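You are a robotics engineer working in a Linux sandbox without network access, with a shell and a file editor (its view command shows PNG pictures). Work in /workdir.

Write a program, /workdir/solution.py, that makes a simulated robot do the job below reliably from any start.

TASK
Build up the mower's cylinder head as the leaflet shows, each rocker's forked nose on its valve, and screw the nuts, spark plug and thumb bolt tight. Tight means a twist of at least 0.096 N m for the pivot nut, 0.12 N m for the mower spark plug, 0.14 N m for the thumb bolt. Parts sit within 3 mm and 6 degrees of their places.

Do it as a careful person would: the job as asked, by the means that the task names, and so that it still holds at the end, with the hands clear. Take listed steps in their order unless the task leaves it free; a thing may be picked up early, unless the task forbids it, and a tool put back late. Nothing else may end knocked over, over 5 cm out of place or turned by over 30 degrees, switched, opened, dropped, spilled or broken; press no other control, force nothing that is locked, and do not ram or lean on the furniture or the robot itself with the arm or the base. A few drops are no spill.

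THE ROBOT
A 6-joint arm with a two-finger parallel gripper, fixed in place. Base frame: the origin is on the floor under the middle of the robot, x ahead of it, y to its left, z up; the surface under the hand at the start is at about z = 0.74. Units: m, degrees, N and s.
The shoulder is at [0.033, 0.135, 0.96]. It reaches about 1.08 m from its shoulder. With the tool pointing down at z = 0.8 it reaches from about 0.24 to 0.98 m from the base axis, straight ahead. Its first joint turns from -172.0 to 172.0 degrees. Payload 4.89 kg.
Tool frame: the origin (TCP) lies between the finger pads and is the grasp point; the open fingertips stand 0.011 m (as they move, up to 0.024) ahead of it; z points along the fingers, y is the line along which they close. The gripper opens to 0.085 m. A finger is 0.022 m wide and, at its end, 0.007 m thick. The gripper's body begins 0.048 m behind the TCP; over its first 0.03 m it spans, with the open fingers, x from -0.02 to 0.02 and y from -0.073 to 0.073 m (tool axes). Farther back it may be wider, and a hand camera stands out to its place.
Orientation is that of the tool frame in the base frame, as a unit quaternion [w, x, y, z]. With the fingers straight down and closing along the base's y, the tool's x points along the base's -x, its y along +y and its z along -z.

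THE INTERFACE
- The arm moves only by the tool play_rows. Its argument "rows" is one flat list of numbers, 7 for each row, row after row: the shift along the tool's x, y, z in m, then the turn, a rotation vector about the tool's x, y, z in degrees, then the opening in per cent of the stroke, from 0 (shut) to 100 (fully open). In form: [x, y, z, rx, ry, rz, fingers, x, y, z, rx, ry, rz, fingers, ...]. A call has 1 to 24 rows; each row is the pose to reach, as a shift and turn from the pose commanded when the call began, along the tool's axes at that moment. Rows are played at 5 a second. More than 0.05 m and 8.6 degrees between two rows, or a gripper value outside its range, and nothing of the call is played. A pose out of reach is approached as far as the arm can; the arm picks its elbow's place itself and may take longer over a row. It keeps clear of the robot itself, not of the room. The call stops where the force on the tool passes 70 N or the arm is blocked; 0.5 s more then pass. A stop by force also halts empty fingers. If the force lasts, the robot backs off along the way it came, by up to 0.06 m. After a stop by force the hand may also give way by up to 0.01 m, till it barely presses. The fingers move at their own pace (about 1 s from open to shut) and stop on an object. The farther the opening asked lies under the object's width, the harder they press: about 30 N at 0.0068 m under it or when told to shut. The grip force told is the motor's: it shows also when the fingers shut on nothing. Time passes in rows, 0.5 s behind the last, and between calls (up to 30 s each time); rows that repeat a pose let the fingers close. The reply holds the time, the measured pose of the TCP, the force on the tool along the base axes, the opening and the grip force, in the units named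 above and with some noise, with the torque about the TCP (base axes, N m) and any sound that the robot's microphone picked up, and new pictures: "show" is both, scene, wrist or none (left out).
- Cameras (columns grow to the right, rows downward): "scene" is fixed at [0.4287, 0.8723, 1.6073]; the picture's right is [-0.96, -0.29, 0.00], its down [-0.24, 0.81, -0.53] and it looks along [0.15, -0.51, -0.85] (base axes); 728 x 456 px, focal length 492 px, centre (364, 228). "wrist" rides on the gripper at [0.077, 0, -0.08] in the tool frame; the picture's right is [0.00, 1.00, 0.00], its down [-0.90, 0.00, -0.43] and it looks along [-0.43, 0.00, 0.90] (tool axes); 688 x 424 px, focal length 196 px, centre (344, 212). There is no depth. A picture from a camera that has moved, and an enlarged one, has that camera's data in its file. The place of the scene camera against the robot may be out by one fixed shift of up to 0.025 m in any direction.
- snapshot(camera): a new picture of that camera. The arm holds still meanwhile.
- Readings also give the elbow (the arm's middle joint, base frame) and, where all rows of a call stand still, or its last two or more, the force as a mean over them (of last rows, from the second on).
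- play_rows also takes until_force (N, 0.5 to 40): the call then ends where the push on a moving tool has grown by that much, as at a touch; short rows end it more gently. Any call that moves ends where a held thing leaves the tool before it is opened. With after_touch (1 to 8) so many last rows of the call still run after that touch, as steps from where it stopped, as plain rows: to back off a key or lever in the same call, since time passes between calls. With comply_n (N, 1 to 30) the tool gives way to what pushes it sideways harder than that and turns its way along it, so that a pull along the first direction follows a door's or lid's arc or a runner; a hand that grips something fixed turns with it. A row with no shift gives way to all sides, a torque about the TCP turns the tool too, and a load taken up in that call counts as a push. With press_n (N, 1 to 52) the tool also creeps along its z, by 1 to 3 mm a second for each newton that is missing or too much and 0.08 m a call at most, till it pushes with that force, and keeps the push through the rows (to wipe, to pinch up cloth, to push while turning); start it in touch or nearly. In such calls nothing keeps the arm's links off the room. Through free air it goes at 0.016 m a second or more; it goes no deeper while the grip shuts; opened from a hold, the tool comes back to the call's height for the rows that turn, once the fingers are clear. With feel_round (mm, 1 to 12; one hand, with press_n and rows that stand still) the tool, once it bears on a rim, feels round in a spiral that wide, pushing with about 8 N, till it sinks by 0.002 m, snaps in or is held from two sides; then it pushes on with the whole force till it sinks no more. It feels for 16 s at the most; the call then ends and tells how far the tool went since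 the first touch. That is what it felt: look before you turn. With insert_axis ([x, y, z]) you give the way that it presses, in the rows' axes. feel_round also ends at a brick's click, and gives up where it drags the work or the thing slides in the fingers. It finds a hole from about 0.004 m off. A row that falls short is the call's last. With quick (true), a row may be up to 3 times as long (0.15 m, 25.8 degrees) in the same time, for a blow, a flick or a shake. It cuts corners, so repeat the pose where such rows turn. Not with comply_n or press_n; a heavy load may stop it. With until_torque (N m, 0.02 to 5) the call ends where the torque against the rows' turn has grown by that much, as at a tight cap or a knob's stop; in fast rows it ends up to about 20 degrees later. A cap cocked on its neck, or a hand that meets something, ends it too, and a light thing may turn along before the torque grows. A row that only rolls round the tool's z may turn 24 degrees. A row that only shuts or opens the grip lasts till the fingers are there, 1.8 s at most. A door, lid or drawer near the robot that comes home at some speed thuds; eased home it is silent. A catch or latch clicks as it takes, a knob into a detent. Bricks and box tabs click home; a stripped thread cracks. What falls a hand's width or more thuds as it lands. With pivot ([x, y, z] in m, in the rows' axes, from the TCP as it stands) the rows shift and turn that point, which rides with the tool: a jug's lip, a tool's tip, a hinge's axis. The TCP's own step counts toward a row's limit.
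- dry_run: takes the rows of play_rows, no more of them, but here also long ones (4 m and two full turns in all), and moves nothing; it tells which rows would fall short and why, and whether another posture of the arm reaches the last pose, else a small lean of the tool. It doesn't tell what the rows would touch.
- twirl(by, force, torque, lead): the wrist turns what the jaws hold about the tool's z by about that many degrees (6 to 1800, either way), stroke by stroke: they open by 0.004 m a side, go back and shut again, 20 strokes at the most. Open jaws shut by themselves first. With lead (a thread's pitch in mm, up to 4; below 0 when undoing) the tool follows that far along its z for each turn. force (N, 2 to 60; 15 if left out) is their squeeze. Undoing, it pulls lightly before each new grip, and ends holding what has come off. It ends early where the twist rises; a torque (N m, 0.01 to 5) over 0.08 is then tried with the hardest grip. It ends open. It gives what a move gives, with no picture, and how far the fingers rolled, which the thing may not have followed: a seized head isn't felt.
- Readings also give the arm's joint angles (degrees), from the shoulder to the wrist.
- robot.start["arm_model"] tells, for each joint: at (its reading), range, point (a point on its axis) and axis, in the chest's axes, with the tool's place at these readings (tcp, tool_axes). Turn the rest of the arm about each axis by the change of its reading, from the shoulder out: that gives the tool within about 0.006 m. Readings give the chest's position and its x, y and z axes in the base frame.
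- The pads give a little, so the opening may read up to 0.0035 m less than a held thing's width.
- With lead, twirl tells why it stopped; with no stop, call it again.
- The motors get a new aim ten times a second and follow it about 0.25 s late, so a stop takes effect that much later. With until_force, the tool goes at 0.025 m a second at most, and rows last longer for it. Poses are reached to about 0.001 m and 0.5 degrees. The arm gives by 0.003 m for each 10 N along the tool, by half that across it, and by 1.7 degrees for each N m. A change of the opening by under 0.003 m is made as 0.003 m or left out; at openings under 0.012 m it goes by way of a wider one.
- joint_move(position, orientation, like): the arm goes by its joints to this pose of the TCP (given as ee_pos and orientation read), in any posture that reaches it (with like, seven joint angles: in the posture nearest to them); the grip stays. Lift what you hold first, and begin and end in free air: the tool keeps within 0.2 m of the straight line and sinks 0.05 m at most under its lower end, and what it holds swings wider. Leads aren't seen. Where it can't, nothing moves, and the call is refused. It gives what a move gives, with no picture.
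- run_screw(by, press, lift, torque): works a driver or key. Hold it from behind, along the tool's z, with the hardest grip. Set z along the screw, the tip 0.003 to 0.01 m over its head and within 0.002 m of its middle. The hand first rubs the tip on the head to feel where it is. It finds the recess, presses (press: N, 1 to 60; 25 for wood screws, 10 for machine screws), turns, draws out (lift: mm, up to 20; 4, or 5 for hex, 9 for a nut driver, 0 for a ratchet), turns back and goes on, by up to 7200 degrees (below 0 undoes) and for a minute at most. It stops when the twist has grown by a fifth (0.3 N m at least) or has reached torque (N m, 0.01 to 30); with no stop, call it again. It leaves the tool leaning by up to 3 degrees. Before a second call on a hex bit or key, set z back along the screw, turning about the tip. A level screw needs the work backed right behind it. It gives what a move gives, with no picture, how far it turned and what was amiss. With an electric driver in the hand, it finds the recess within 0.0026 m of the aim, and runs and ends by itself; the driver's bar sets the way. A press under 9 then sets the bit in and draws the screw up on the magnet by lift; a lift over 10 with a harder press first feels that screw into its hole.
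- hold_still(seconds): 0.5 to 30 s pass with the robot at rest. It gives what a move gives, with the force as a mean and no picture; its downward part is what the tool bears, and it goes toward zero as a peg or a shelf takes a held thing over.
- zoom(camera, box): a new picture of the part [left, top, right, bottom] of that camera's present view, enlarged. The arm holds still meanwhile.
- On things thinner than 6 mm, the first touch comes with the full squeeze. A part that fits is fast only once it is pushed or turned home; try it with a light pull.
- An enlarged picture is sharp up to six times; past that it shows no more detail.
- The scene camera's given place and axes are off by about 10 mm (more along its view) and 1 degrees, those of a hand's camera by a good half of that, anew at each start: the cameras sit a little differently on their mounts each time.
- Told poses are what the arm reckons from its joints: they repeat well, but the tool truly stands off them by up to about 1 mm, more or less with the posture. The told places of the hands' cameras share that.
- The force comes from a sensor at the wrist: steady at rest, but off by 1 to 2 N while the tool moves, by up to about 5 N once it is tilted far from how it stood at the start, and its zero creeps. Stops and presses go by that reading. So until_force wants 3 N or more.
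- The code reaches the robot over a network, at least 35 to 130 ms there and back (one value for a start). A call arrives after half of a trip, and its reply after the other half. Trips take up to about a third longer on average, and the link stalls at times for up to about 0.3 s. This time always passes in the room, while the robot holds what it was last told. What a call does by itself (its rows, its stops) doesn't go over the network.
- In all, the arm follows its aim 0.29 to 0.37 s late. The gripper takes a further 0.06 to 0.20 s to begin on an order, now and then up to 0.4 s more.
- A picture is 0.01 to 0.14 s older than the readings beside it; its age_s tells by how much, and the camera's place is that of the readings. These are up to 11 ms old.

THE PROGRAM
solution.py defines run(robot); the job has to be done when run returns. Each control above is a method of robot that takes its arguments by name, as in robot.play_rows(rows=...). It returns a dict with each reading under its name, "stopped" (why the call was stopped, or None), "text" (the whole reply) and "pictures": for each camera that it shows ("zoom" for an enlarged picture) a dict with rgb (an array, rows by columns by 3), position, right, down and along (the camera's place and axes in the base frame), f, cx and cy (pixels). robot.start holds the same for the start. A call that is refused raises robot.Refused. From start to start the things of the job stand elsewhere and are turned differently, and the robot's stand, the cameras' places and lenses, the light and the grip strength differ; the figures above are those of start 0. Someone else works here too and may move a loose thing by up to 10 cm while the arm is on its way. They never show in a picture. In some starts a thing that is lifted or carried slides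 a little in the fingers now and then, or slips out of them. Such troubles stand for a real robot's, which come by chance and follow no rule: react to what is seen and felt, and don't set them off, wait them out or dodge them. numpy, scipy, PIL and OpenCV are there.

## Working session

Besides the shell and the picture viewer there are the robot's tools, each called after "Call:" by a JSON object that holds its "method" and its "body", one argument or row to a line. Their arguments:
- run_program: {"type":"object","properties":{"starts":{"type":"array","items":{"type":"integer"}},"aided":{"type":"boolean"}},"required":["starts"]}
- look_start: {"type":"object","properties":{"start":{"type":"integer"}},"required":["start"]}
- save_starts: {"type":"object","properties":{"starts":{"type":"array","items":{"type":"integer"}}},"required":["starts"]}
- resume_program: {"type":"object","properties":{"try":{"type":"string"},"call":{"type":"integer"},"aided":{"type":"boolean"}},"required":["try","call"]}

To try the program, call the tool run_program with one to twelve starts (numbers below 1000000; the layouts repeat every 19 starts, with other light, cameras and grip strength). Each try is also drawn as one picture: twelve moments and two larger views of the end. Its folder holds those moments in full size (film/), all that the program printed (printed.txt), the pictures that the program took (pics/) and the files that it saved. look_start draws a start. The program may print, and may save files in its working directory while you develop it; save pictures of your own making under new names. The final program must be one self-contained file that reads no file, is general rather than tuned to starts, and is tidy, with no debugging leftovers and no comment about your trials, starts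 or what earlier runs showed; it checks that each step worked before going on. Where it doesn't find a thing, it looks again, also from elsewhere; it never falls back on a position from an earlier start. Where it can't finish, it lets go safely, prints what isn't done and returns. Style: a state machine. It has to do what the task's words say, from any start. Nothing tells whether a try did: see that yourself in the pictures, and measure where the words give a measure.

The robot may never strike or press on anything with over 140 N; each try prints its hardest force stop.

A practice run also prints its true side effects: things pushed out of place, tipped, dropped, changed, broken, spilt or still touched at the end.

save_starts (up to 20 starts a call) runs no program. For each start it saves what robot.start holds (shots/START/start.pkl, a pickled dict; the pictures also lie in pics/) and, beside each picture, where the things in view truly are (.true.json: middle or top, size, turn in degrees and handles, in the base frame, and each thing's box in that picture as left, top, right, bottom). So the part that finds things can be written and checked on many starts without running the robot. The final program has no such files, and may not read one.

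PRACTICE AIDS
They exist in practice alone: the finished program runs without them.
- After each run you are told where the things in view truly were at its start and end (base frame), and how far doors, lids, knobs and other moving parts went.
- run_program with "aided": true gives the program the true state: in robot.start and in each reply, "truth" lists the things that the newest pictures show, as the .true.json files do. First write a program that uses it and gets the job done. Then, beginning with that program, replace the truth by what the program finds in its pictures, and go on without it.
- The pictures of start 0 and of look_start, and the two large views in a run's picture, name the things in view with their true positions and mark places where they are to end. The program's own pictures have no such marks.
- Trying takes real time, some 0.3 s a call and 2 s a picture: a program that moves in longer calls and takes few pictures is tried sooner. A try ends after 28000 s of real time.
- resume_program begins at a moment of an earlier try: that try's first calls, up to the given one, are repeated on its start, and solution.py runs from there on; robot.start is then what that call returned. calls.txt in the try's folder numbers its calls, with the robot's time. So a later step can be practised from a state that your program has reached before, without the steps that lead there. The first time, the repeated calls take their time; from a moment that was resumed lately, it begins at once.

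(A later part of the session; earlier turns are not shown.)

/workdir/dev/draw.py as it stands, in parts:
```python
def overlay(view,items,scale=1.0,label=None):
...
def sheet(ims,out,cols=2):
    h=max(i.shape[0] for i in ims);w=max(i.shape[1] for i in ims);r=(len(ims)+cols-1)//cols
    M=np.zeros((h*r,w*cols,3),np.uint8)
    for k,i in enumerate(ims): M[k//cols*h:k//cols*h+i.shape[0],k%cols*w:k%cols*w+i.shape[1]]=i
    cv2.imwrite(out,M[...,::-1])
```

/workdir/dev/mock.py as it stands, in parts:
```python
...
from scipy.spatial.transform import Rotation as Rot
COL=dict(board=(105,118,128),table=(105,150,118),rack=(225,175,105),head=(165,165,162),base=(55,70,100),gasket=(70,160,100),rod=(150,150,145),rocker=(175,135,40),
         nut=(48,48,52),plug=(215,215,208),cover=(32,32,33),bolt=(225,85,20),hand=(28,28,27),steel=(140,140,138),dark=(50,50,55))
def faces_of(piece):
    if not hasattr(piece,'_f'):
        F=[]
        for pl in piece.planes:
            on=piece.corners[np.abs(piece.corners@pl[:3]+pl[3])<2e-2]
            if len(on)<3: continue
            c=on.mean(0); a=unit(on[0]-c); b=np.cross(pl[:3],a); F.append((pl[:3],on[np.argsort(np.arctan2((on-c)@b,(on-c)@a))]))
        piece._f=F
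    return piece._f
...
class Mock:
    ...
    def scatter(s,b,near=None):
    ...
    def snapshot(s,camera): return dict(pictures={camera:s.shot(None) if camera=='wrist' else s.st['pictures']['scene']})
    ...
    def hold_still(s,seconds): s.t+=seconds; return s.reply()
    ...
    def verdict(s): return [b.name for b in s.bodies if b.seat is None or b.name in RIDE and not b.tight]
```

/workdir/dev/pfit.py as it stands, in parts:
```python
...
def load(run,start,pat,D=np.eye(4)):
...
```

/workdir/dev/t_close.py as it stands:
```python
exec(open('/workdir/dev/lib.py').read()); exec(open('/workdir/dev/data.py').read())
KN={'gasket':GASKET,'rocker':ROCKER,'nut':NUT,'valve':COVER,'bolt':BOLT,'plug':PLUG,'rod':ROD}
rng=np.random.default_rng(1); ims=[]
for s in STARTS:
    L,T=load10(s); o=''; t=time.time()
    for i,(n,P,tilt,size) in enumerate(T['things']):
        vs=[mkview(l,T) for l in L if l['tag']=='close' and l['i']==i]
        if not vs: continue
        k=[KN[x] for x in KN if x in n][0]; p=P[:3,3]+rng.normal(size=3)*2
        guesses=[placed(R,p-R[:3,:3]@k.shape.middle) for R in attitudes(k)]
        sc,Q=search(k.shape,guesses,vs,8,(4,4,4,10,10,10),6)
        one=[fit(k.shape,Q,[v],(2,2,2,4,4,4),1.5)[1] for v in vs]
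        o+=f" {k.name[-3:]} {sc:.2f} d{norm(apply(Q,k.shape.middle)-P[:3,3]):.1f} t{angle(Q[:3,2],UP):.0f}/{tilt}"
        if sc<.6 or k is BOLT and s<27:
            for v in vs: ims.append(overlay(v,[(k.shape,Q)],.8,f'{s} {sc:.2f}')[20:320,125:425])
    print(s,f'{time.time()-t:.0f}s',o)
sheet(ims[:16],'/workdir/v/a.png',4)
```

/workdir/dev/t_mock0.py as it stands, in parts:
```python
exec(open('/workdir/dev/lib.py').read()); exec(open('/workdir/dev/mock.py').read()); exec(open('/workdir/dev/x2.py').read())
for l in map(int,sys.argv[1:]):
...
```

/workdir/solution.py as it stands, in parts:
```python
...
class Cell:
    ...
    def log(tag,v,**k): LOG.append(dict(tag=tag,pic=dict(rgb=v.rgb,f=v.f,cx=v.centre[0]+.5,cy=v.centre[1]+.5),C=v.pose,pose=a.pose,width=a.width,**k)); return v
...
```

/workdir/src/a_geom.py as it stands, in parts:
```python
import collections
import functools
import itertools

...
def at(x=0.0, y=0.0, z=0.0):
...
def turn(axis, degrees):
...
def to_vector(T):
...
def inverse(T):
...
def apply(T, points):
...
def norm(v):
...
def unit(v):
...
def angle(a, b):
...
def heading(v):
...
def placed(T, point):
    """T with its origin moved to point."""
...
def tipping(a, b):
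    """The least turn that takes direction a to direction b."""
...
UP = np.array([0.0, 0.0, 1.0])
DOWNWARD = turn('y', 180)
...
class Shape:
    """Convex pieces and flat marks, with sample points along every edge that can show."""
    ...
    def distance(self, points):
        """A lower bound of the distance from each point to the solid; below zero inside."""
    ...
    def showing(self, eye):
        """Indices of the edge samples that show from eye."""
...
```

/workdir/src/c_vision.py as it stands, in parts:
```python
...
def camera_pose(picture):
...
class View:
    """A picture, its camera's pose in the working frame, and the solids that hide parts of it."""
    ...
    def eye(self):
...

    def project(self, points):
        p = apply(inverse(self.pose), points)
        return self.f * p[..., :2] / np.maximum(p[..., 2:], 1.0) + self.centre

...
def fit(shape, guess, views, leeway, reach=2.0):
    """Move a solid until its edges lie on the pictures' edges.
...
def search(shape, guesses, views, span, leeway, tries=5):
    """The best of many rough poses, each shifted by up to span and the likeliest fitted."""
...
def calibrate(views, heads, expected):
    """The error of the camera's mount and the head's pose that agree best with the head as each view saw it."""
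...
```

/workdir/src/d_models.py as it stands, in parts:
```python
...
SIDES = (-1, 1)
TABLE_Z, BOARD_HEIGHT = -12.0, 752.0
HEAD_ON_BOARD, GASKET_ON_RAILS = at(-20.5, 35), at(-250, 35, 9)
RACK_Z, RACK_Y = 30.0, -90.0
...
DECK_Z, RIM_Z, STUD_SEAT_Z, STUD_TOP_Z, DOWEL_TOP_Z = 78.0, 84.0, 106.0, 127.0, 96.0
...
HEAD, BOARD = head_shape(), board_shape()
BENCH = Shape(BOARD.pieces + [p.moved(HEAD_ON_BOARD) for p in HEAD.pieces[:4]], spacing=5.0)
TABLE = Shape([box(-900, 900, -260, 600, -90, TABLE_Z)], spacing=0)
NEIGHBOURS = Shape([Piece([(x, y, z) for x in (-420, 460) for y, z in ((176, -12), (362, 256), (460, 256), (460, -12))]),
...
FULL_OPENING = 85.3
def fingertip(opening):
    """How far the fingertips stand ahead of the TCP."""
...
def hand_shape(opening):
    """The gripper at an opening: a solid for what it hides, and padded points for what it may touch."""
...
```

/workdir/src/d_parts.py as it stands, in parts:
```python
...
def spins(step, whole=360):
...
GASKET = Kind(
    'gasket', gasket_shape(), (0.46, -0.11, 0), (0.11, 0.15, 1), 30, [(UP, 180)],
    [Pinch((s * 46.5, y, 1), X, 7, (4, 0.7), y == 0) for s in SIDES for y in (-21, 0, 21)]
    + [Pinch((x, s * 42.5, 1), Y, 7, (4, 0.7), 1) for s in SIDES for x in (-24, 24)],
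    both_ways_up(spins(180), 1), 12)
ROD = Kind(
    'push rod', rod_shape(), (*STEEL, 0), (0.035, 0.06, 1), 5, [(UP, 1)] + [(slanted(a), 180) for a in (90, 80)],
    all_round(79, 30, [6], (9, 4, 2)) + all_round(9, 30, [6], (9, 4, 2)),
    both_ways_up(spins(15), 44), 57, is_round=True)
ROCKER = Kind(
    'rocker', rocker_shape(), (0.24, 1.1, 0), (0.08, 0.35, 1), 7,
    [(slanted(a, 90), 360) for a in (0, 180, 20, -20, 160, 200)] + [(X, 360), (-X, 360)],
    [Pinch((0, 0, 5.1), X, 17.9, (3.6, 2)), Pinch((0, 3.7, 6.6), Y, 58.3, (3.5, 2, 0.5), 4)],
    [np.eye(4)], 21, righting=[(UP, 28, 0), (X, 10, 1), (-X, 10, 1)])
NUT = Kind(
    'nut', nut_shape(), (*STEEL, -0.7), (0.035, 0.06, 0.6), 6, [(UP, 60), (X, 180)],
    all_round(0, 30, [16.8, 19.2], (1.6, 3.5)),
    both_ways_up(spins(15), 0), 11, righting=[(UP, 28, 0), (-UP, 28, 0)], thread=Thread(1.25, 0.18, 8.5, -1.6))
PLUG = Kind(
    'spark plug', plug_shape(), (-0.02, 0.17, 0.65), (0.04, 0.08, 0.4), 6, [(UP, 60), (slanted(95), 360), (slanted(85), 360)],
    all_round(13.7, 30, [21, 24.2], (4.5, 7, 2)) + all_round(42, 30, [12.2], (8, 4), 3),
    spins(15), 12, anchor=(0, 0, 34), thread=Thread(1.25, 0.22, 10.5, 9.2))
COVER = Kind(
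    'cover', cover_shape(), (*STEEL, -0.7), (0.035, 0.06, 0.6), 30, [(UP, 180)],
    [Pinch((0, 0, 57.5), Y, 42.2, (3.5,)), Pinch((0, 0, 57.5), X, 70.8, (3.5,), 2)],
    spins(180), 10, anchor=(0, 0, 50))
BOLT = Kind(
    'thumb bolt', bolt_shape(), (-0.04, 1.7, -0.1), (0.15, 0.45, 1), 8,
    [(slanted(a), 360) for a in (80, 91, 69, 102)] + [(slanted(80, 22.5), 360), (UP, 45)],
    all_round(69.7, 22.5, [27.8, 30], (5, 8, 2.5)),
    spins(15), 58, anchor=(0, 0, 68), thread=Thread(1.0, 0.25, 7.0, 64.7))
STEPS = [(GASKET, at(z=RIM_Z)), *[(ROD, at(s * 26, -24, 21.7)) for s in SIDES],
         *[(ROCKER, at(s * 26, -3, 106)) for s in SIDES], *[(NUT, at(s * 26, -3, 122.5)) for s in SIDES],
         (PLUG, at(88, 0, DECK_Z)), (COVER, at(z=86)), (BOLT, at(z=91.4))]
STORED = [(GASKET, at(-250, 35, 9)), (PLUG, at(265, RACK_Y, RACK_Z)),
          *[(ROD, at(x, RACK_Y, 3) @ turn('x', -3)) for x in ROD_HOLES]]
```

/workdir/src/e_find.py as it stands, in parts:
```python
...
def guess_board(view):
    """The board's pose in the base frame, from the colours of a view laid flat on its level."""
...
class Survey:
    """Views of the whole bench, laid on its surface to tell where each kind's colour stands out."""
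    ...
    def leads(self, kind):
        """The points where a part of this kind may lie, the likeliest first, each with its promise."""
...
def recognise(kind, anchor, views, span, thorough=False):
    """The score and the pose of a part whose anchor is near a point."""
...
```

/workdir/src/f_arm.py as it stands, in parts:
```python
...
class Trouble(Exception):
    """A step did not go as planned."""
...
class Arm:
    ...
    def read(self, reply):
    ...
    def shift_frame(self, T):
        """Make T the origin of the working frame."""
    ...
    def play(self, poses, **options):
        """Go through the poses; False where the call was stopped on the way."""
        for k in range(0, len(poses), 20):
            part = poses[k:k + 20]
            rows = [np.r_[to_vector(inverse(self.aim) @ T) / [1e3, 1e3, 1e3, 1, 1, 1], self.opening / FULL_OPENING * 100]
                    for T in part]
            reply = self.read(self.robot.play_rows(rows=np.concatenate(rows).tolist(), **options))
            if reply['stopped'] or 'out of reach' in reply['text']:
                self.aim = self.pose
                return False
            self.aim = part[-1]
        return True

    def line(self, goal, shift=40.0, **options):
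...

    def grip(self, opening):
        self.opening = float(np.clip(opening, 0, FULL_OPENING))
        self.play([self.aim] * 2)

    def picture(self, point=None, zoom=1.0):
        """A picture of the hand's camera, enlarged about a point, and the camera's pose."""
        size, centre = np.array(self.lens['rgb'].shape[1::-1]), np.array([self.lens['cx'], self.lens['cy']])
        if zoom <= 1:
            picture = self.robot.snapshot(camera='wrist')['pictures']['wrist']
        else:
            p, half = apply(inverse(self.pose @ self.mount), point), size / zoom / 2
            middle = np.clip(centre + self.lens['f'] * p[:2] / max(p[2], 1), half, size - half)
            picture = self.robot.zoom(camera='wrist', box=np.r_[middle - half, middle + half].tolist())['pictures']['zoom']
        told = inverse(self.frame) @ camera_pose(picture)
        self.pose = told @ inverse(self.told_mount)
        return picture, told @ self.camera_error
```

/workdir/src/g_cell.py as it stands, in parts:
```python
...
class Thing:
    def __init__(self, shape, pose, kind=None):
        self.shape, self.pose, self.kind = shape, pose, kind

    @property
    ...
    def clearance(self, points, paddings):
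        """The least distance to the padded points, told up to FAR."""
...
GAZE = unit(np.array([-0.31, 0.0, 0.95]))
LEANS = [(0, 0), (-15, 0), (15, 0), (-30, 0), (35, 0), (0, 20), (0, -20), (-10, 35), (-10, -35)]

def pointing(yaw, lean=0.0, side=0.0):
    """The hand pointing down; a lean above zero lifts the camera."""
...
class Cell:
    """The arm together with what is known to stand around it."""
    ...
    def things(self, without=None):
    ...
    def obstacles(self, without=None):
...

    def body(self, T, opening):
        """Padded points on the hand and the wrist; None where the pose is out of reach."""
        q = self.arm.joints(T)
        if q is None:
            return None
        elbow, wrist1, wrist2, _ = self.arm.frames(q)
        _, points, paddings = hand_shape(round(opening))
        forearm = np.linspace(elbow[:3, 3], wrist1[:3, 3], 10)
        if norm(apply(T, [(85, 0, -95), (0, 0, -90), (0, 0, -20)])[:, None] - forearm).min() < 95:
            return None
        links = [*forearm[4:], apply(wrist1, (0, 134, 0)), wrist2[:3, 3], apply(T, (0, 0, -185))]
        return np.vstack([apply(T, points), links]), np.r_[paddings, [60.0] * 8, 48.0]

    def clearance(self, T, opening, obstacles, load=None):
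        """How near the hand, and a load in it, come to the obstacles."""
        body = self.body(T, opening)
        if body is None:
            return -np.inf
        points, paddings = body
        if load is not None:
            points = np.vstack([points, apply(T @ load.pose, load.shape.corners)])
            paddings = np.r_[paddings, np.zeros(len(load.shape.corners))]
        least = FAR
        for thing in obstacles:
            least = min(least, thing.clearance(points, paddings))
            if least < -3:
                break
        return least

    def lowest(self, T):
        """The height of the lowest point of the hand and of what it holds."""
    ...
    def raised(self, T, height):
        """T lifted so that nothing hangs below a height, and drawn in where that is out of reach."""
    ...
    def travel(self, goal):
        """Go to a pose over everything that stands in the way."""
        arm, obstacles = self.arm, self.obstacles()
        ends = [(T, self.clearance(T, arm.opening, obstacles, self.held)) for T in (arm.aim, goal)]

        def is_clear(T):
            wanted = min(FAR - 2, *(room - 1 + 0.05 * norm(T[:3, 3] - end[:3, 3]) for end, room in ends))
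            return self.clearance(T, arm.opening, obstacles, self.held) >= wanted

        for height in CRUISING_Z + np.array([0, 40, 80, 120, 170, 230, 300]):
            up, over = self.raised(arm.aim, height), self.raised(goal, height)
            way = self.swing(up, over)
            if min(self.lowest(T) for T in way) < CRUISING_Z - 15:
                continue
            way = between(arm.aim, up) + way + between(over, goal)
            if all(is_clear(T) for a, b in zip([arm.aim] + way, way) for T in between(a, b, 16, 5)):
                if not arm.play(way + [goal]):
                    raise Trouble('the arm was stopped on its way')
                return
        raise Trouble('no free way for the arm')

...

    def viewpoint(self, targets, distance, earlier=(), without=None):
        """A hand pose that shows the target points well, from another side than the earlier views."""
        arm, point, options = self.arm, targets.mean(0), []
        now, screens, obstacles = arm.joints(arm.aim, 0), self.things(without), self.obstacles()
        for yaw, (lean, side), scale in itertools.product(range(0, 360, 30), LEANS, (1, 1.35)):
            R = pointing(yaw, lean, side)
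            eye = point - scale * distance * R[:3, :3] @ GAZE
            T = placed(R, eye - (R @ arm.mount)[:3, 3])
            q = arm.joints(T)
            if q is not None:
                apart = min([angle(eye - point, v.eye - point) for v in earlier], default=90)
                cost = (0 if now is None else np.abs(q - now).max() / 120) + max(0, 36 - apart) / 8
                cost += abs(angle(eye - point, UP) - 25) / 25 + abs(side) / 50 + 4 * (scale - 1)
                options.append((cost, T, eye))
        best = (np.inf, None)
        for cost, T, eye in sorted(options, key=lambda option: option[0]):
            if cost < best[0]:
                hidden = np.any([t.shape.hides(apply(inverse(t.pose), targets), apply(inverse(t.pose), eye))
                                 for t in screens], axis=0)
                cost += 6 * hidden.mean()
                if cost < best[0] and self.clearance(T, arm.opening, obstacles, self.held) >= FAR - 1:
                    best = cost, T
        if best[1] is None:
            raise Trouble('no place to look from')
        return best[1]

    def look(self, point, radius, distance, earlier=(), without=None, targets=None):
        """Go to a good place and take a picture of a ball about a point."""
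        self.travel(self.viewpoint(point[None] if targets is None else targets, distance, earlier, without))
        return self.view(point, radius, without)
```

View /workdir/v/a.png

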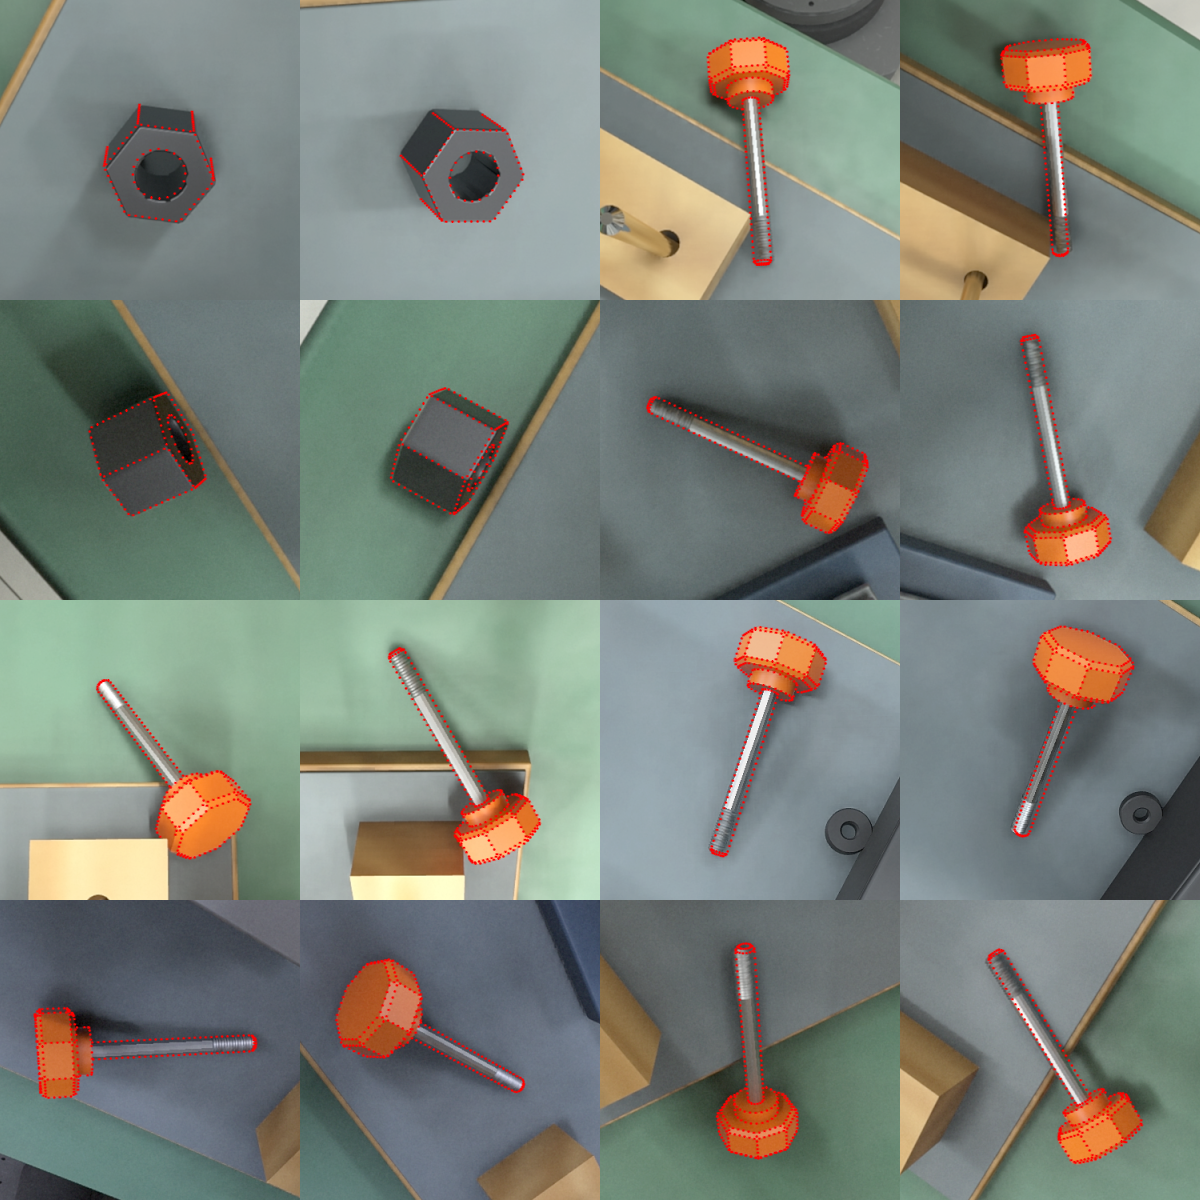

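```bash
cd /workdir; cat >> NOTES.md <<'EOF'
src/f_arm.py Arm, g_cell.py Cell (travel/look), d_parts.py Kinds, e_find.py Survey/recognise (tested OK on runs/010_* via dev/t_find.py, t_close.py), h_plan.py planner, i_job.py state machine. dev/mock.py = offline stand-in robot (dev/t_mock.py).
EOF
cat > src/h_plan.py <<'EOF'


# ---------------------------------------------------------------- choosing grasps

Grasp = collections.namedtuple('Grasp', 'tool width penalty is_axial')
Plan = collections.namedtuple('Plan', 'grasp opening goal is_direct')
RELEASE_GAP = 8.0


@functools.lru_cache(None)
def grasps_of(kind):
    """Every way to hold a kind, as poses of the tool in the part's frame."""
    out = []
    for pinch, sign, pitch, slide in itertools.product(kind.pinches, SIDES, np.arange(0, 360, 7.5), (0, -4, 4)):
        frame = at(*pinch.point) @ turn('z', heading(sign * pinch.closing) - 90) @ DOWNWARD @ turn('y', pitch)
        for k, depth in enumerate(pinch.depths):
            is_axial = pitch % 180 == 0 and slide == 0 and k == 0 and pinch.penalty == 0
            out.append(Grasp(frame @ at(slide, 0, depth - fingertip(pinch.width)), pinch.width,
                             pinch.penalty + 0.7 * k + abs(slide) / 4, is_axial))
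    return out, np.array([g.tool for g in out])


def tilt_cost(up):
    """How awkward the hand is with these directions (tool axes) pointing up."""
    lean, side = np.degrees(np.arctan2(up[..., 0], -up[..., 2])), np.degrees(np.arcsin(np.clip(up[..., 1], -1, 1)))
    cost = (lean / np.where(lean > 0, 45, 30)) ** 2 + (side / 18) ** 2
    return np.where((lean > -52) & (lean < 92) & (abs(side) < 40), cost, np.inf)


def crowding(room):
    """The cost of a small clearance."""
    return np.inf if room < -0.6 else max(0.0, 1 - room / 4) ** 2


class Planner:
    """Finds a grasp that takes a part to its seat, or else one that sets it down better."""

    def __init__(self, cell, part, seat):
        self.cell, self.part, self.kind, self.seat = cell, part, part.kind, seat
        self.others = cell.obstacles(without=part)
        self.seated = [t for t in self.others if t not in cell.loose or norm(t.middle - seat[:3, 3]) < 250]

    def candidates(self, extra):
        """The grasps that keep the fingertips off the table, with a lower bound of their cost, the cheapest first."""
        grasps, tools = grasps_of(self.kind)
        tools, widths = self.part.pose @ tools, np.array([g.width for g in grasps])
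        tips = tools[:, 2, 3] + tools[:, 2, 2] * fingertip(widths) - 11 * abs(tools[:, 2, 0])
        floor = apply(self.part.pose, self.kind.shape.corners)[:, 2].min() - 5
        bounds = np.array([g.penalty for g in grasps]) + tilt_cost(tools[:, 2, :3]) + extra
        bounds[tips < floor] = np.inf
        return [(bounds[i], grasps[i]) for i in np.argsort(bounds) if bounds[i] < np.inf]

    def approach(self, grasp):
        """The cost of taking the part so, and the opening to come in with."""
        cell, T = self.cell, self.part.pose @ grasp.tool
        if cell.arm.joints(T, 4) is None or cell.arm.joints(at(z=45) @ T, 4) is None:
            return np.inf, 0
        _, points, paddings = hand_shape(round(grasp.width + 3))
        if Thing(self.kind.shape, inverse(grasp.tool)).clearance(points, paddings) < -0.2:
            return np.inf, 0
        best = (np.inf, 0)
        for gap, extra in ((14, 0), (7, 0.6)):
            if extra < best[0]:
                opening = min(FULL_OPENING, grasp.width + gap)
                best = min(best, (extra + crowding(cell.clearance(T, opening, self.others + [self.part])), opening))
        return best

    def best(self, extra, finish, patience=900):
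        best = (np.inf, None)
        for bound, grasp in self.candidates(extra)[:patience]:
            if bound >= best[0] - 0.05:
                break
            cost, opening = self.approach(grasp)
            if bound + cost < best[0]:
                more, goal = finish(grasp)
                if bound + cost + more < best[0]:
                    best = bound + cost + more, (grasp, opening, goal)
        return best

    def seating(self, tool, width):
        """The cost of seating a part held so, and the best of the turns it may take there."""
        cell, best = self.cell, (np.inf, None)
        options = []
        for S in self.kind.turns:
            T = self.seat @ S @ tool
            joints = [cell.arm.joints(at(z=z) @ T, 4) for z in (0, max(self.kind.entry + 8, 55))]
            if tilt_cost(T[2, :3]) < np.inf and all(q is not None for q in joints):
                strain = (joints[0][5] / 250) ** 2 + max(0, 1 - joints[1][2] / 35) + ((joints[0][4] - 90) / 60) ** 2
                options.append((strain, S, T))
        for strain, S, T in sorted(options, key=lambda option: option[0]):
            if strain < best[0] - 0.05:
                cost = strain + 2 * crowding(cell.clearance(T, width + RELEASE_GAP, self.seated) - 1)
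                best = (cost, S) if cost < best[0] else best
        return best

    def direct(self):
        kind, (grasps, tools) = self.kind, grasps_of(self.kind)
        flips = {round(S[2, 2]): S for S in kind.turns}.values()
        extra = np.min([tilt_cost((self.seat @ S @ tools)[:, 2, :3]) for S in flips], 0)
        if kind.thread:
            extra += [0 if g.is_axial else np.inf if kind is NUT else 1 for g in grasps]
        if kind.shape.high[2] > 50 and kind is not COVER:
            eyes = (tools @ self.cell.arm.mount)[:, :3, 3]
            extra += 3 * np.clip(1.5 - norm(eyes[:, :2]) / 40, 0, 1)
        return self.best(extra, lambda grasp: self.seating(grasp.tool, grasp.width))

    def ways_down(self):
        up = self.part.pose[2, :3]
        return self.kind.righting or [(up, 12, 0)]

    def leans(self, tools):
        """For each way of holding, the cost of the best lean to set the part down with, and that lean."""
        leans = np.arange(-37.5, 73, 2.5)
        ups = np.c_[np.sin(np.radians(leans)), 0 * leans, -np.cos(np.radians(leans))]
        in_part = np.einsum('gij,lj->gli', tools[:, :3, :3], ups)
        costs = np.full(in_part.shape[:2], np.inf)
        for direction, slack, steps in self.ways_down():
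            miss = np.degrees(np.arccos(np.clip(in_part @ direction, -1, 1))) / slack
            costs = np.minimum(costs, np.where(miss < 1, 12 * steps + 1.5 * miss ** 2, np.inf))
        costs += tilt_cost(ups)
        return costs.min(1), leans[costs.argmin(1)]

    @functools.cached_property
    def spots(self):
        """Free places on the board in easy reach, the nearest first."""
        cell = self.cell
        grid = apply(cell.board.pose, [(x, y, 0) for x in range(-320, 321, 20) for y in range(-90, 91, 20)])
        standing = [t for t in cell.things(self.part) if t is not cell.board] + [Thing(FIXTURES, cell.board.pose)]
        room = np.min([t.shape.distance(apply(inverse(t.pose), grid + 6 * UP)) for t in standing], 0)
        room -= norm(self.kind.shape.high[:2] - self.kind.shape.low[:2]) / 2 if self.kind.shape.high[2] < 70 else 45
        reach = norm(apply(cell.arm.frame, grid)[:, :2])
        cost = norm(grid - self.part.middle) / 200 + np.maximum(0, 40 - room) / 10 + np.maximum(0, abs(reach - 640) - 130) / 25
        return [grid[i] for i in np.argsort(cost) if room[i] > 5][:12]

    def setting_down(self, tool, width, lean):
        """The cost of setting down a part held so, and the pose of the tool for it."""
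        cell, corners = self.cell, apply(inverse(tool), self.kind.shape.corners)
        R = pointing(0, lean)
        part_low = apply(R, corners)[:, 2].min()
        hand_low = min(apply(R, hand_shape(round(w))[1])[:, 2].min() for w in (width, width + RELEASE_GAP)) - 0.5
        drop, middle = max(0.0, part_low - hand_low), apply(R @ inverse(tool), self.kind.shape.middle)
        if drop < 7:
            for rank, spot in enumerate(self.spots):
                poses = [at(*spot) @ spin @ at(-middle[0], -middle[1], -min(part_low, hand_low)) @ R for spin in spins(30)]
                strains = [(q[5] / 200) ** 2 + ((q[4] - 90) / 50) ** 2 if q is not None and q[2] > 35 else np.inf
                           for q in (cell.arm.joints(T, 8) for T in poses)]
                for i in np.argsort(strains):
                    if strains[i] < np.inf and cell.clearance(at(z=8) @ poses[i], width + 14, self.others) > 6:
                        return drop / 2 + rank / 10, poses[i]
        return np.inf, None

    def by_way_of_the_board(self):
        def finish(grasp):
            return self.setting_down(grasp.tool, grasp.width, self.leans(grasp.tool[None])[1][0])
        return self.best(self.leans(grasps_of(self.kind)[1])[0], finish)

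    def plan(self):
        cost, direct = self.direct()
        if direct:
            return Plan(*direct, True)
        cost, indirect = self.by_way_of_the_board()
        if indirect:
            return Plan(*indirect, False)
        raise Trouble(f'no way to take the {self.kind.name}')
EOF
cat > src/i_job.py <<'EOF'


# ---------------------------------------------------------------- the job, as a state machine

SURE, LIKELY = 0.46, 0.36
TOUCH = 6.0
SETBACKS = 10


def levelled(kind, score, T, views):
    """A fitted pose, made level where it nearly is; a round part also gets its x axis level."""
    if kind.is_round:
        T = T @ turn('z', heading(T[2, :2]) + 90 if angle(T[:3, 2], UP) % 180 > 10 else -heading(T[:3, 0]))
    axis = T[:3, 2] * np.sign(T[2, 2])
    if not kind.is_round and angle(axis, UP) < 7:
        middle = at(*apply(T, kind.shape.middle))
        flat = middle @ tipping(axis, UP) @ inverse(middle) @ T
        flat_score, flat = fit(kind.shape, flat, views, (2, 2, 2, 0.002, 0.002, 3), 1.0)
        if flat_score > score - 0.04:
            return flat
    return T


class Job:
    """Each state is a method that returns the next one."""

    def __init__(self, robot):
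        self.robot, self.cell = robot, Cell(robot)
        self.arm = self.cell.arm
        self.steps = list(STEPS)
        self.setbacks, self.surveys, self.false_leads = 0, 0, []
        self.bench_found = self.tight = False
        self.part = self.plan = None

    @property
    def kind(self):
        return self.steps[0][0]

    @property
    def seat(self):
        return self.cell.head.pose @ self.steps[0][1]

    def run(self):
        state = self.find_bench
        while state is not None:
            try:
                state = state()
            except (Trouble, self.robot.Refused) as trouble:
                print(f'{state.__name__}: {trouble}')
                self.setbacks += 1
                state = None if state == self.finish else self.recover if self.setbacks < SETBACKS else self.finish
        for kind, _ in self.steps:
            print(f'not done: {kind.name}')

    # ---- the bench

    def board_guesses(self):
        """Rough poses of the board in the base frame: from the fixed camera, then from the hand's."""
        arm, picture = self.arm, self.robot.snapshot(camera='scene')['pictures']['scene']
        yield guess_board(View(picture, camera_pose(picture)))[1]
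        start = arm.frame @ arm.aim
        for swing in (0, 40, -40, 80, -80):
            spot = apply(turn('z', swing), (*(480 * unit(start[:2, 3])), BOARD_HEIGHT + 440))
            self.cell.travel(inverse(arm.frame) @ placed(pointing(heading(spot), 10), spot))
            picture, pose = arm.picture()
            hand = (hand_shape(round(arm.width))[0], arm.frame @ arm.pose, 3)
            score, T = guess_board(View(picture, arm.frame @ pose, [hand]))
            if score > 1.4:
                yield T

    def seek_head(self, view, span):
        head = self.cell.head
        guesses = [head.pose @ turn('z', yaw) for yaw in np.linspace(-1, 1, 2 * int(span / 20) + 3) * span / 9]
        return search(HEAD, guesses, [view], span, (10, 10, 10, 1.5, 1.5, 3), 2)

    def find_bench(self):
        """Find the head, and learn from it how the hand's camera truly sits."""
        cell, arm = self.cell, self.arm
        for guess in self.board_guesses():
            arm.shift_frame(inverse(arm.frame) @ guess)
            cell.board.pose, cell.head.pose = np.eye(4), HEAD_ON_BOARD
            score, T = self.seek_head(cell.look(apply(HEAD_ON_BOARD, (20, 0, 85)), 170, 400, without=cell.head), 70)
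            if score > SURE:
                break
        else:
            raise Trouble('the cylinder head is not to be seen')
        cell.head.pose = placed(turn('z', heading(T[:3, 0])), (*T[:2, 3], 0))
        cell.board.pose = cell.head.pose @ inverse(HEAD_ON_BOARD)
        views, heads = [], []
        for liked in ((90, -10), (0, -20), (90, 40), (180, -20), (-90, 5)):
            view = cell.look(apply(cell.head.pose, (20, 0, 85)), 105, 225, without=cell.head, liked=pointing(*liked))
            score, T = self.seek_head(view, 28)
            if score > SURE:
                views.append(view)
                heads.append(T)
        miss, error, T = calibrate(views, heads, cell.head.pose) if len(views) > 3 else (np.inf, None, None)
        note('calibration', miss, len(views), error is not None and to_vector(error), view=views[-1], items=[(HEAD, heads[-1])])
        if miss > 0.6:
            raise Trouble('the views of the head disagree')
        arm.camera_error, cell.head.pose = arm.camera_error @ error, T
        cell.board.pose = placed(turn('z', heading(T[:3, 0])), (*T[:2, 3], 0)) @ inverse(HEAD_ON_BOARD)
        cell.loose = [Thing(kind.shape, cell.board.pose @ T, kind, is_stored=True) for kind, T in STORED]
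        self.bench_found = True
        return self.survey

    def survey(self):
        """Look the whole bench over for the parts that are still wanted."""
        cell = self.cell
        self.arm.grip(FULL_OPENING)
        cell.loose = [t for t in cell.loose if t.is_stored or t.kind is COVER]
        stagger = (0, 35, -35)[self.surveys % 3]
        self.surveys += 1
        views = []
        for k, x in enumerate((-330, -110, 110, 330)[::1 if self.arm.aim[0, 3] < 0 else -1]):
            for y in (-90, 100)[::1 if k % 2 else -1]:
                point = apply(cell.board.pose, (x + stagger, y, 0))
                targets = point + np.array([(dx, dy, 8) for dx in (-90, -45, 0, 45, 90) for dy in (-45, 0, 45)])
                targets = targets[cell.head.shape.distance(apply(inverse(cell.head.pose), targets)) > 0]
                views.append(cell.look(point, 170, 310, targets=targets, liked=pointing(90 + 2 * stagger, 15)))
        cell.board.pose = fit(BOARD, cell.board.pose, views, (3, 3, 0.02, 0.002, 0.002, 1), 4)[1]
        cell.loose = [t for t in cell.loose if t.is_stored]
        for view in views:
            view.screens = [screen for screen in view.screens if screen[0] is not COVER.shape]
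        survey = Survey(views, cell.board, cell.head)
        for kind in (COVER, GASKET, BOLT, ROCKER, PLUG, NUT, ROD):
            self.pick_out(kind, survey)
        return self.choose

    def pick_out(self, kind, survey):
        """Add the likeliest parts of a kind to the loose things."""
        cell = self.cell
        wanted = sum(k is kind for k, _ in self.steps) - sum(t.kind is kind for t in cell.loose)
        found = []
        for _, point in survey.leads(kind)[:24 if wanted > 0 else 0]:
            views = survey.showing(point)
            is_taken = any(t.shape.distance(apply(inverse(t.pose), point[None]))[0] < 4 for t in cell.loose)
            if views and not is_taken:
                score, T = recognise(kind, point, views, kind.spot + 4 if kind is not ROD else 40)
                thing = Thing(kind.shape, T, kind)
                is_new = all(norm(thing.middle - p) > 12 for p in [t.middle for _, t, _ in found]
                             + [p for k, p in self.false_leads if k is kind])
                if score > LIKELY and is_new and cell.has_room(thing):
                    found.append((score - 0.1 * (len(views) == 1), thing, views))
            if sum(entry[0] > 0.66 for entry in found) >= wanted:
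                break
        for score, thing, views in sorted(found, key=lambda entry: -entry[0])[:max(wanted, 0)]:
            if len(views) == 1 or angle(*[v.eye - thing.middle for v in views]) < 15:
                views = views + [cell.look(thing.middle, kind.shape.radius + 35, 260, views)]
                score, thing.pose = recognise(kind, apply(thing.pose, kind.anchor), views, 16)
            note('surveyed', kind.name, score, thing.middle, angle(thing.pose[:3, 2], UP))
            cell.loose.append(thing)

    # ---- taking a part

    def choose(self):
        """Take the next step's part: the one of its kind that stands nearest to the head."""
        if not self.steps:
            return self.finish
        parts = [t for t in self.cell.loose if t.kind is self.kind]
        if not parts:
            raise Trouble(f'no {self.kind.name} to be seen')
        self.part = min(parts, key=lambda t: norm(t.middle - self.seat[:3, 3]))
        return self.locate

    def close_views(self, thing, margin):
        """Two views of a thing from different sides."""
        cell, shape, views = self.cell, thing.shape, []
        targets = apply(thing.pose, shape.points[::1 + len(shape.points) // 40])
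        if self.arm.opening < 60:
            self.arm.grip(FULL_OPENING)
        for _ in range(2):
            views.append(cell.look(thing.middle, shape.radius + margin, 150 + 1.2 * shape.radius, views, thing, targets))
        return views

    def locate(self):
        """Find the part's pose from near by."""
        part, kind = self.part, self.kind
        views = self.close_views(part, 16)
        score, T = search(kind.shape, [part.pose], views, 6, (2, 2, 2, 4, 4, 4))
        for thorough in (False, True):
            if score < (0.5 if thorough else 0.45 if part.is_stored else 1):
                other = recognise(kind, apply(part.pose, kind.anchor), views, 14, thorough)
                score, T = other if other[0] > score + 0.01 else (score, T)
        note('located', kind.name, score, apply(T, kind.shape.middle), angle(T[:3, 2], UP), view=views, items=[(kind.shape, T)])
        if score < (LIKELY if kind is ROD else SURE):
            self.cell.loose.remove(part)
            self.false_leads.append((kind, part.middle))
            raise Trouble(f'the {kind.name} is not where it was')
        part.pose = levelled(kind, score, T, views)
        if self.height_over_seat(part.pose) is not None:
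            self.cell.loose.remove(part)
            return self.check
        self.plan = Planner(self.cell, part, self.seat).plan()
        return self.pick

    def pick(self):
        """Come down over the part, close on it and lift it."""
        cell, arm, part, kind, grasp = self.cell, self.arm, self.part, self.kind, self.plan.grasp
        note('plan', self.plan.is_direct, 'opening', self.plan.opening, 'up in tool', (part.pose @ grasp.tool)[2, :3], 'penalty', grasp.penalty)
        arm.grip(self.plan.opening)
        cell.travel(at(z=45) @ part.pose @ grasp.tool)
        view = cell.view(part.middle, kind.shape.radius + 6, part)
        score, T = fit(kind.shape, part.pose, [view], (0.7, 0.7, 0.1, 0.02, 0.02, 0.3), 1.5)
        note('last look', score, to_vector(inverse(part.pose) @ T), view=view, items=[(kind.shape, T)])
        if score < LIKELY - 0.1 * (kind is ROD):
            self.setbacks += 1
            return self.locate
        part.pose, goal = T, T @ grasp.tool
        arm.line(at(z=min(30, kind.shape.high[2] / 4 + 14)) @ goal, until_force=TOUCH + 4)
        arm.settle(at(z=arm.aim[2, 3] - goal[2, 3]) @ goal)
        arm.line(at(z=goal[2, 3] - arm.aim[2, 3]) @ arm.aim, 4, until_force=TOUCH)
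        short = arm.pose[2, 3] - goal[2, 3]
        if short > 2.5:
            raise Trouble(f'the fingers met something {short:.0f} mm too early')
        arm.grip(grasp.width - 6)
        note('gripped', arm.width, grasp.width, 'short', short)
        if abs(arm.width - grasp.width) > 3:
            raise Trouble(f'the fingers did not close on the {kind.name}')
        cell.loose.remove(part)
        held = inverse(arm.pose) @ part.pose
        cell.held = Thing(kind.shape, at(y=-(held @ grasp.tool)[1, 3]) @ held, kind)
        if not arm.line(at(z=12) @ arm.aim, 4, until_force=25) or not arm.line(at(z=33) @ arm.aim):
            raise Trouble(f'the {kind.name} did not come up freely')
        self.measure_hold()
        return self.insert if self.plan.is_direct else self.set_down

    def is_holding(self):
        self.arm.grip(self.arm.opening)
        return self.arm.width > self.arm.opening + 1.5 and self.arm.width > 2

    def measure_hold(self):
        """See how the part sits in the fingers."""
        arm, held = self.arm, self.cell.held
        if not self.is_holding():
            raise Trouble(f'the {held.kind.name} slipped out')
        guess = arm.pose @ held.pose
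        view = self.cell.view(apply(guess, held.shape.middle), 1.1 * held.shape.radius + 6)
        guess = arm.pose @ held.pose
        score, T = fit(held.shape, guess, [view], (0.3, 0.3, 0.3, 0.7, 0.7, 0.7), 1.0)
        pinch = arm.pose @ at(z=fingertip(arm.width) - 4)
        slides = [pinch @ turn('y', pitch) @ inverse(pinch) @ guess for pitch in range(-40, 41, 4)]
        slid_score, slid = search(held.shape, slides, [view], 9, (2, 2, 2, 4, 4, 4), 4)
        note('hold', score, to_vector(inverse(guess) @ T), slid_score, to_vector(inverse(guess) @ slid), view=view, items=[(held.shape, T)])
        if slid_score > score + 0.06:
            score, T = slid_score, slid
        if score < LIKELY:
            raise Trouble(f'the {held.kind.name} is not to be made out in the fingers')
        held.pose = inverse(arm.pose) @ T

    def set_down(self):
        """Put the part on a free spot of the board, as near to upright as the hand can turn it."""
        cell, arm, held = self.cell, self.arm, self.cell.held
        part = Thing(held.shape, arm.pose @ held.pose, held.kind)
        planner, tool = Planner(cell, part, self.seat), inverse(held.pose)
        cost, lean = planner.leans(tool[None])
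        goals = (planner.setting_down(tool, arm.width, lean)[1] for lean in [*lean[cost < np.inf], 0, 30, 60, -25])
        goal = next((goal for goal in goals if goal is not None), None)
        if goal is None:
            raise Trouble('no free spot on the board')
        cell.travel(at(z=40) @ goal)
        if not arm.line(at(z=10) @ goal, until_force=TOUCH + 4) and not self.is_holding():
            raise Trouble(f'the {held.kind.name} slipped out')
        arm.line(at(z=-2) @ goal, 3, until_force=TOUCH - 2)
        part.pose = arm.pose @ held.pose
        note('set down', arm.pose[2, 3] - goal[2, 3], 'up in tool', goal[2, :3], 'up in part', part.pose[2, :3])
        self.let_go()
        cell.loose.append(part)
        self.part = part
        self.setbacks += 0.5
        return self.locate

    def let_go(self):
        arm = self.arm
        arm.grip(max(14.0, arm.width + RELEASE_GAP))
        self.cell.held = None
        arm.line(at(z=12) @ arm.aim, 6)
        self.rise(45)

    def rise(self, way):
        """Go up, as far as the arm reaches."""
        self.arm.line(self.cell.raised(self.arm.aim, self.cell.lowest(self.arm.aim) + way))

    # ---- putting it in

    def measure_head(self):
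        cell, held = self.cell, self.cell.held
        view = cell.view(apply(cell.head.pose, (20, 0, 90)), 95, cell.head)
        view.screens.append((held.shape, self.arm.pose @ held.pose, 0.8))
        score, T = fit(HEAD, cell.head.pose, [view], (1, 1, 0.3, 0.05, 0.05, 0.3), 2.5)
        note('head', score, to_vector(inverse(cell.head.pose) @ T), view=view, items=[(HEAD, T)])
        if score < LIKELY:
            raise Trouble('the head is not where it was')
        return T

    def is_axial(self):
        """Whether the part is held so that the wrist can turn it about its own axis."""
        held = self.cell.held
        off_axis = norm(apply(held.pose, (0, 0, held.kind.thread.grip))[:2])
        return self.plan.grasp.is_axial and abs(held.pose[2, 2]) > np.cos(np.radians(5)) and off_axis < 2

    def seating_pose(self, seat, S):
        """The pose of the tool that puts the held part on a seat."""
        held = self.cell.held
        T = seat @ S @ inverse(held.pose)
        if held.kind.thread and self.is_axial():
            end = apply(held.pose @ inverse(S), (0, 0, held.shape.low[2]))
            R = placed(tipping(T[:3, 2], -UP) @ T, 0)
            return placed(R, apply(T, end) - apply(R, end))
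        return T

    def insert(self):
        """Hold the part over its seat, line it up by sight and lower it until it rests."""
        cell, arm, kind = self.cell, self.arm, self.kind
        ride = kind.thread.ride if kind.thread else 0.0
        part = Thing(kind.shape, arm.pose @ cell.held.pose, kind)
        _, S = Planner(cell, part, self.seat).seating(inverse(cell.held.pose), arm.width)
        if S is None or kind is NUT and not self.is_axial():
            return self.set_down
        hover = kind.entry + 6
        cell.travel(at(z=max(hover, STUD_TOP_Z + 12 - self.steps[0][1][2, 3] - kind.shape.low[2])) @ self.seating_pose(self.seat, S))
        for offset in ((0, 0), (0, 0), (0.9, 0), (-0.9, 0), (0, 0.9), (0, -0.9)):
            self.measure_hold()
            seat = self.measure_head() @ self.steps[0][1]
            if kind is NUT and not self.is_axial():
                return self.set_down
            goal = at(*offset) @ self.seating_pose(seat, S)
            arm.line(at(z=hover) @ goal, until_force=TOUCH + 4)
            arm.settle(at(z=hover) @ goal)
            arm.line(at(z=ride - hover - 3) @ arm.aim, 3, until_force=TOUCH)
            height = arm.pose[2, 3] - goal[2, 3]
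            note('lowered', height, 'ride', ride, arm.pose[:2, 3] - goal[:2, 3], arm.force)
            if not self.is_holding():
                raise Trouble(f'the {kind.name} slipped out')
            if height < ride + 3:
                break
            arm.line(at(z=hover - height) @ arm.aim, 10)
        else:
            raise Trouble(f'the {kind.name} does not go in')
        self.height, self.tight = min(height, ride + 1), False
        if kind.thread and self.is_axial():
            return self.screw
        self.let_go()
        return self.check

    def screw(self):
        """Turn the part down its thread until the twist is reached."""
        cell, arm, kind = self.cell, self.arm, self.kind
        thread, width = kind.thread, kind.pinches[0].width

        def gripping(yaw):
            return placed(pointing(yaw), self.seat[:3, 3] + (self.height + thread.grip + fingertip(width)) * UP)

        if cell.held is None:
            arm.grip(width + 14)
            yaws = [yaw for yaw in range(0, 360, 15) if arm.joints(at(z=45) @ gripping(yaw)) is not None]
            if not yaws:
                raise Trouble(f'the {kind.name} is out of reach')
            goal = gripping(min(yaws, key=lambda yaw: abs(arm.joints(at(z=45) @ gripping(yaw))[5])))
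            cell.travel(at(z=45) @ goal)
            arm.settle(at(z=20) @ goal)
            arm.line(at(z=-20) @ arm.aim, 4, until_force=TOUCH)
            if arm.pose[2, 3] - goal[2, 3] > 2.5:
                raise Trouble(f'the fingers met something over the {kind.name}')
        cell.held = None
        for _ in range(7):
            self.tight = arm.twirl(1800, thread)
            view = cell.view(self.seat[:3, 3] + (self.height + thread.grip) * UP, kind.shape.radius + 8)
            height = arm.pose[2, 3] - self.seat[2, 3] - thread.grip - fingertip(width)
            score, T = search(kind.shape, [at(z=height) @ self.seat @ S for S in spins(7.5, kind.rests[-1][1] if kind is BOLT else 60)],
                              [view], 5, (0.3, 0.3, 3, 0.3, 0.3, 5), 3)
            note('twirled', self.tight, 'hand', height, 'seen', score, (inverse(self.seat) @ T)[:3, 3], view=view, items=[(kind.shape, T)])
            if self.tight or score < LIKELY or height < -4:
                break
            self.height = height
            arm.settle(gripping(heading(-arm.pose[:3, 0])))
        arm.grip(width + 12)
        arm.line(at(z=12) @ arm.aim, 6)
        self.rise(45)
        return self.check

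    def height_over_seat(self, T):
        """How high a part stands on the present step's seat; None where it is not on it."""
        kind = self.kind
        for S in kind.turns:
            e = inverse(self.seat) @ T @ inverse(S)
            is_turned = len(kind.turns) < 10 and abs(heading(e[:3, 0])) > 4
            is_upright = angle(e[:3, 2], UP) < (2 if kind in (GASKET, COVER) else 6)
            highest = kind.thread.ride + 3 if kind.thread else 1.6
            if is_upright and not is_turned and norm(e[:2, 3]) < 2.2 and -2.5 < e[2, 3] < highest:
                return e[2, 3]
        return None

    def check(self):
        """See from two sides that the part sits where it should."""
        cell, kind = self.cell, self.kind
        part = Thing(kind.shape, self.seat, kind)
        views = self.close_views(part, 14)
        head = fit(HEAD, cell.head.pose, [View.without(v, HEAD) for v in views], (1, 1, 0.5, 0.05, 0.05, 0.3), 2.0)[1]
        guesses = [head @ self.steps[0][1] @ S for S in (spins(7.5, 60) if kind.thread else kind.turns[:1])]
        score, T = search(kind.shape, guesses, views, 11 if kind.thread else 3, (2, 2, 2, 3, 3, 5), 3)
        height = self.height_over_seat(cell.head.pose @ inverse(head) @ T) if score > LIKELY else None
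        note('check', kind.name, score, to_vector(inverse(head @ self.steps[0][1]) @ T), height, view=views, items=[(kind.shape, T)])
        if height is None:
            part.pose = T if score > LIKELY else part.pose
            cell.loose.append(part)
            self.part = part
            self.setbacks += 1
            return self.locate if self.setbacks < SETBACKS else self.finish
        if kind.thread and not (self.tight and height < 1.6):
            self.height = height
            self.setbacks += 0.5
            return self.screw if self.setbacks < SETBACKS else self.finish
        print(f'done: {kind.name}')
        cell.seated.append(self.steps.pop(0))
        self.setbacks, self.tight, self.false_leads = 0, False, []
        return self.choose

    # ---- when something has gone wrong, and at the end

    def recover(self):
        """Get clear, then put down what is held or look the bench over again."""
        cell = self.cell
        if not self.bench_found:
            return self.find_bench
        if cell.held is not None and self.is_holding():
            self.rise(max(10, STUD_TOP_Z + 15 - cell.lowest(self.arm.aim)) if norm(self.arm.aim[:2, 3] - self.seat[:2, 3]) < 90 else 10)
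            return self.set_down
        self.let_go()
        return self.survey

    def finish(self):
        """Leave the hand empty and clear of the work."""
        cell, arm = self.cell, self.arm
        if cell.held is not None and self.is_holding():
            try:
                self.recover()()
            except Trouble:
                arm.line(at(z=-cell.lowest(arm.aim) + TABLE_Z) @ arm.aim, 4, until_force=TOUCH)
        if arm.opening < 60:
            self.let_go()
        arm.line(cell.raised(arm.aim, 260))
        return None


def run(robot):
    Job(robot).run()
EOF
python3 - <<'EOF'
p='/workdir/src/f_arm.py'; s=open(p).read()
s=s.replace('''    def grip(self, opening):
        self.opening = float(np.clip(opening, 0, FULL_OPENING))
        self.play([self.aim] * 2)
''','''    def settle(self, goal):
        """Come to a pose as exactly as the arm can, by aiming off by what it missed."""
        self.line(goal)
        for _ in range(3):
            miss = (goal[:3, 3] - self.pose[:3, 3]) * (1, 1, 0)
            if norm(miss) < 0.3:
                break
            self.line(at(*(0.7 * miss)) @ self.aim)

    def grip(self, opening):
        self.opening = float(np.clip(opening, 0, FULL_OPENING))
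        self.play([self.aim])

    def twirl(self, degrees, thread):
        """Turn a screw stroke by stroke; True where its twist was reached."""
        lead = np.sign(degrees) * thread.lead
        reply = self.read(self.robot.twirl(by=degrees, force=15, torque=thread.torque, lead=lead))
        self.aim, self.opening = self.pose, self.width
        note('twirl', {k: v for k, v in reply.items() if k in ('stopped', 'fingers rolled', 'strokes', 'sound', 'time')}, reply['text'][:0])
        return 'torque asked' in (reply['stopped'] or '')
''')
s=s.replace('''            if reply['stopped'] or 'out of reach' in reply['text']:
''','''            note_reply(reply)
            if reply['stopped'] or 'out of reach' in reply['text']:
''')
s=s.replace('''        told = inverse(self.frame) @ camera_pose(picture)
        self.pose = told @ inverse(self.told_mount)
''','''        told = inverse(self.frame) @ camera_pose(picture)
        moved = norm((told @ inverse(self.told_mount))[:3, 3] - self.pose[:3, 3])
        self.pose = told @ inverse(self.told_mount)
        if moved > 0.35 and again:
            note('picture: still moving', moved)
            self.read(self.robot.hold_still(seconds=0.5))
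            return self.picture(point, zoom, False)
''').replace("def picture(self, point=None, zoom=1.0):","def picture(self, point=None, zoom=1.0, again=True):")
open(p,'w').write(s)
p='/workdir/src/g_cell.py'; s=open(p).read()
s=s.replace('''    def __init__(self, shape, pose, kind=None):
        self.shape, self.pose, self.kind = shape, pose, kind
''','''    def __init__(self, shape, pose, kind=None, is_stored=False):
        self.shape, self.pose, self.kind, self.is_stored = shape, pose, kind, is_stored
''')
s=s.replace('''            points = np.vstack([points, apply(T @ load.pose, load.shape.corners)])
            paddings = np.r_[paddings, np.zeros(len(load.shape.corners))]
''','''            points = np.vstack([points, apply(T @ load.pose, load.shape.points)])
            paddings = np.r_[paddings, np.zeros(len(load.shape.points))]
''')
s=s.replace('''    def body(self, T, opening):''','''    def has_room(self, thing):
        """Whether a thing could lie so, without reaching far into any other."""
        points = apply(thing.pose, thing.shape.points)
        return all(t.clearance(points, np.zeros(len(points))) > -7 for t in self.things() + [Thing(TABLE, self.board.pose)])

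    def body(self, T, opening):''')
s=s.replace("if not arm.play(way + [goal]):","if not arm.play(way + [goal] * 2):")
s=s.replace('''    def viewpoint(self, targets, distance, earlier=(), without=None):
        """A hand pose that shows the target points well, from another side than the earlier views."""
        arm, point, options = self.arm, targets.mean(0), []
''','''    def viewpoint(self, point, targets, distance, earlier, without, liked):
        """A hand pose that shows the target points well, from another side than the earlier views."""
        arm, options = self.arm, []
''')
s=s.replace('''                cost = (0 if now is None else np.abs(q - now).max() / 120) + max(0, 36 - apart) / 8
                cost += abs(angle(eye - point, UP) - 25) / 25 + abs(side) / 50 + 4 * (scale - 1)
''','''                cost = max(0, 36 - apart) / 8 + abs(side) / 50 + 4 * (scale - 1)
                if liked is not None:
                    cost += norm(to_vector(inverse(liked) @ R)[3:]) / 25
                else:
                    cost += abs(angle(eye - point, UP) - 27) / 25 + (0 if now is None else np.abs(q - now).max() / 120)
''')
s=s.replace('''    def look(self, point, radius, distance, earlier=(), without=None, targets=None):''','''    def look(self, point, radius, distance, earlier=(), without=None, targets=None, liked=None):''')
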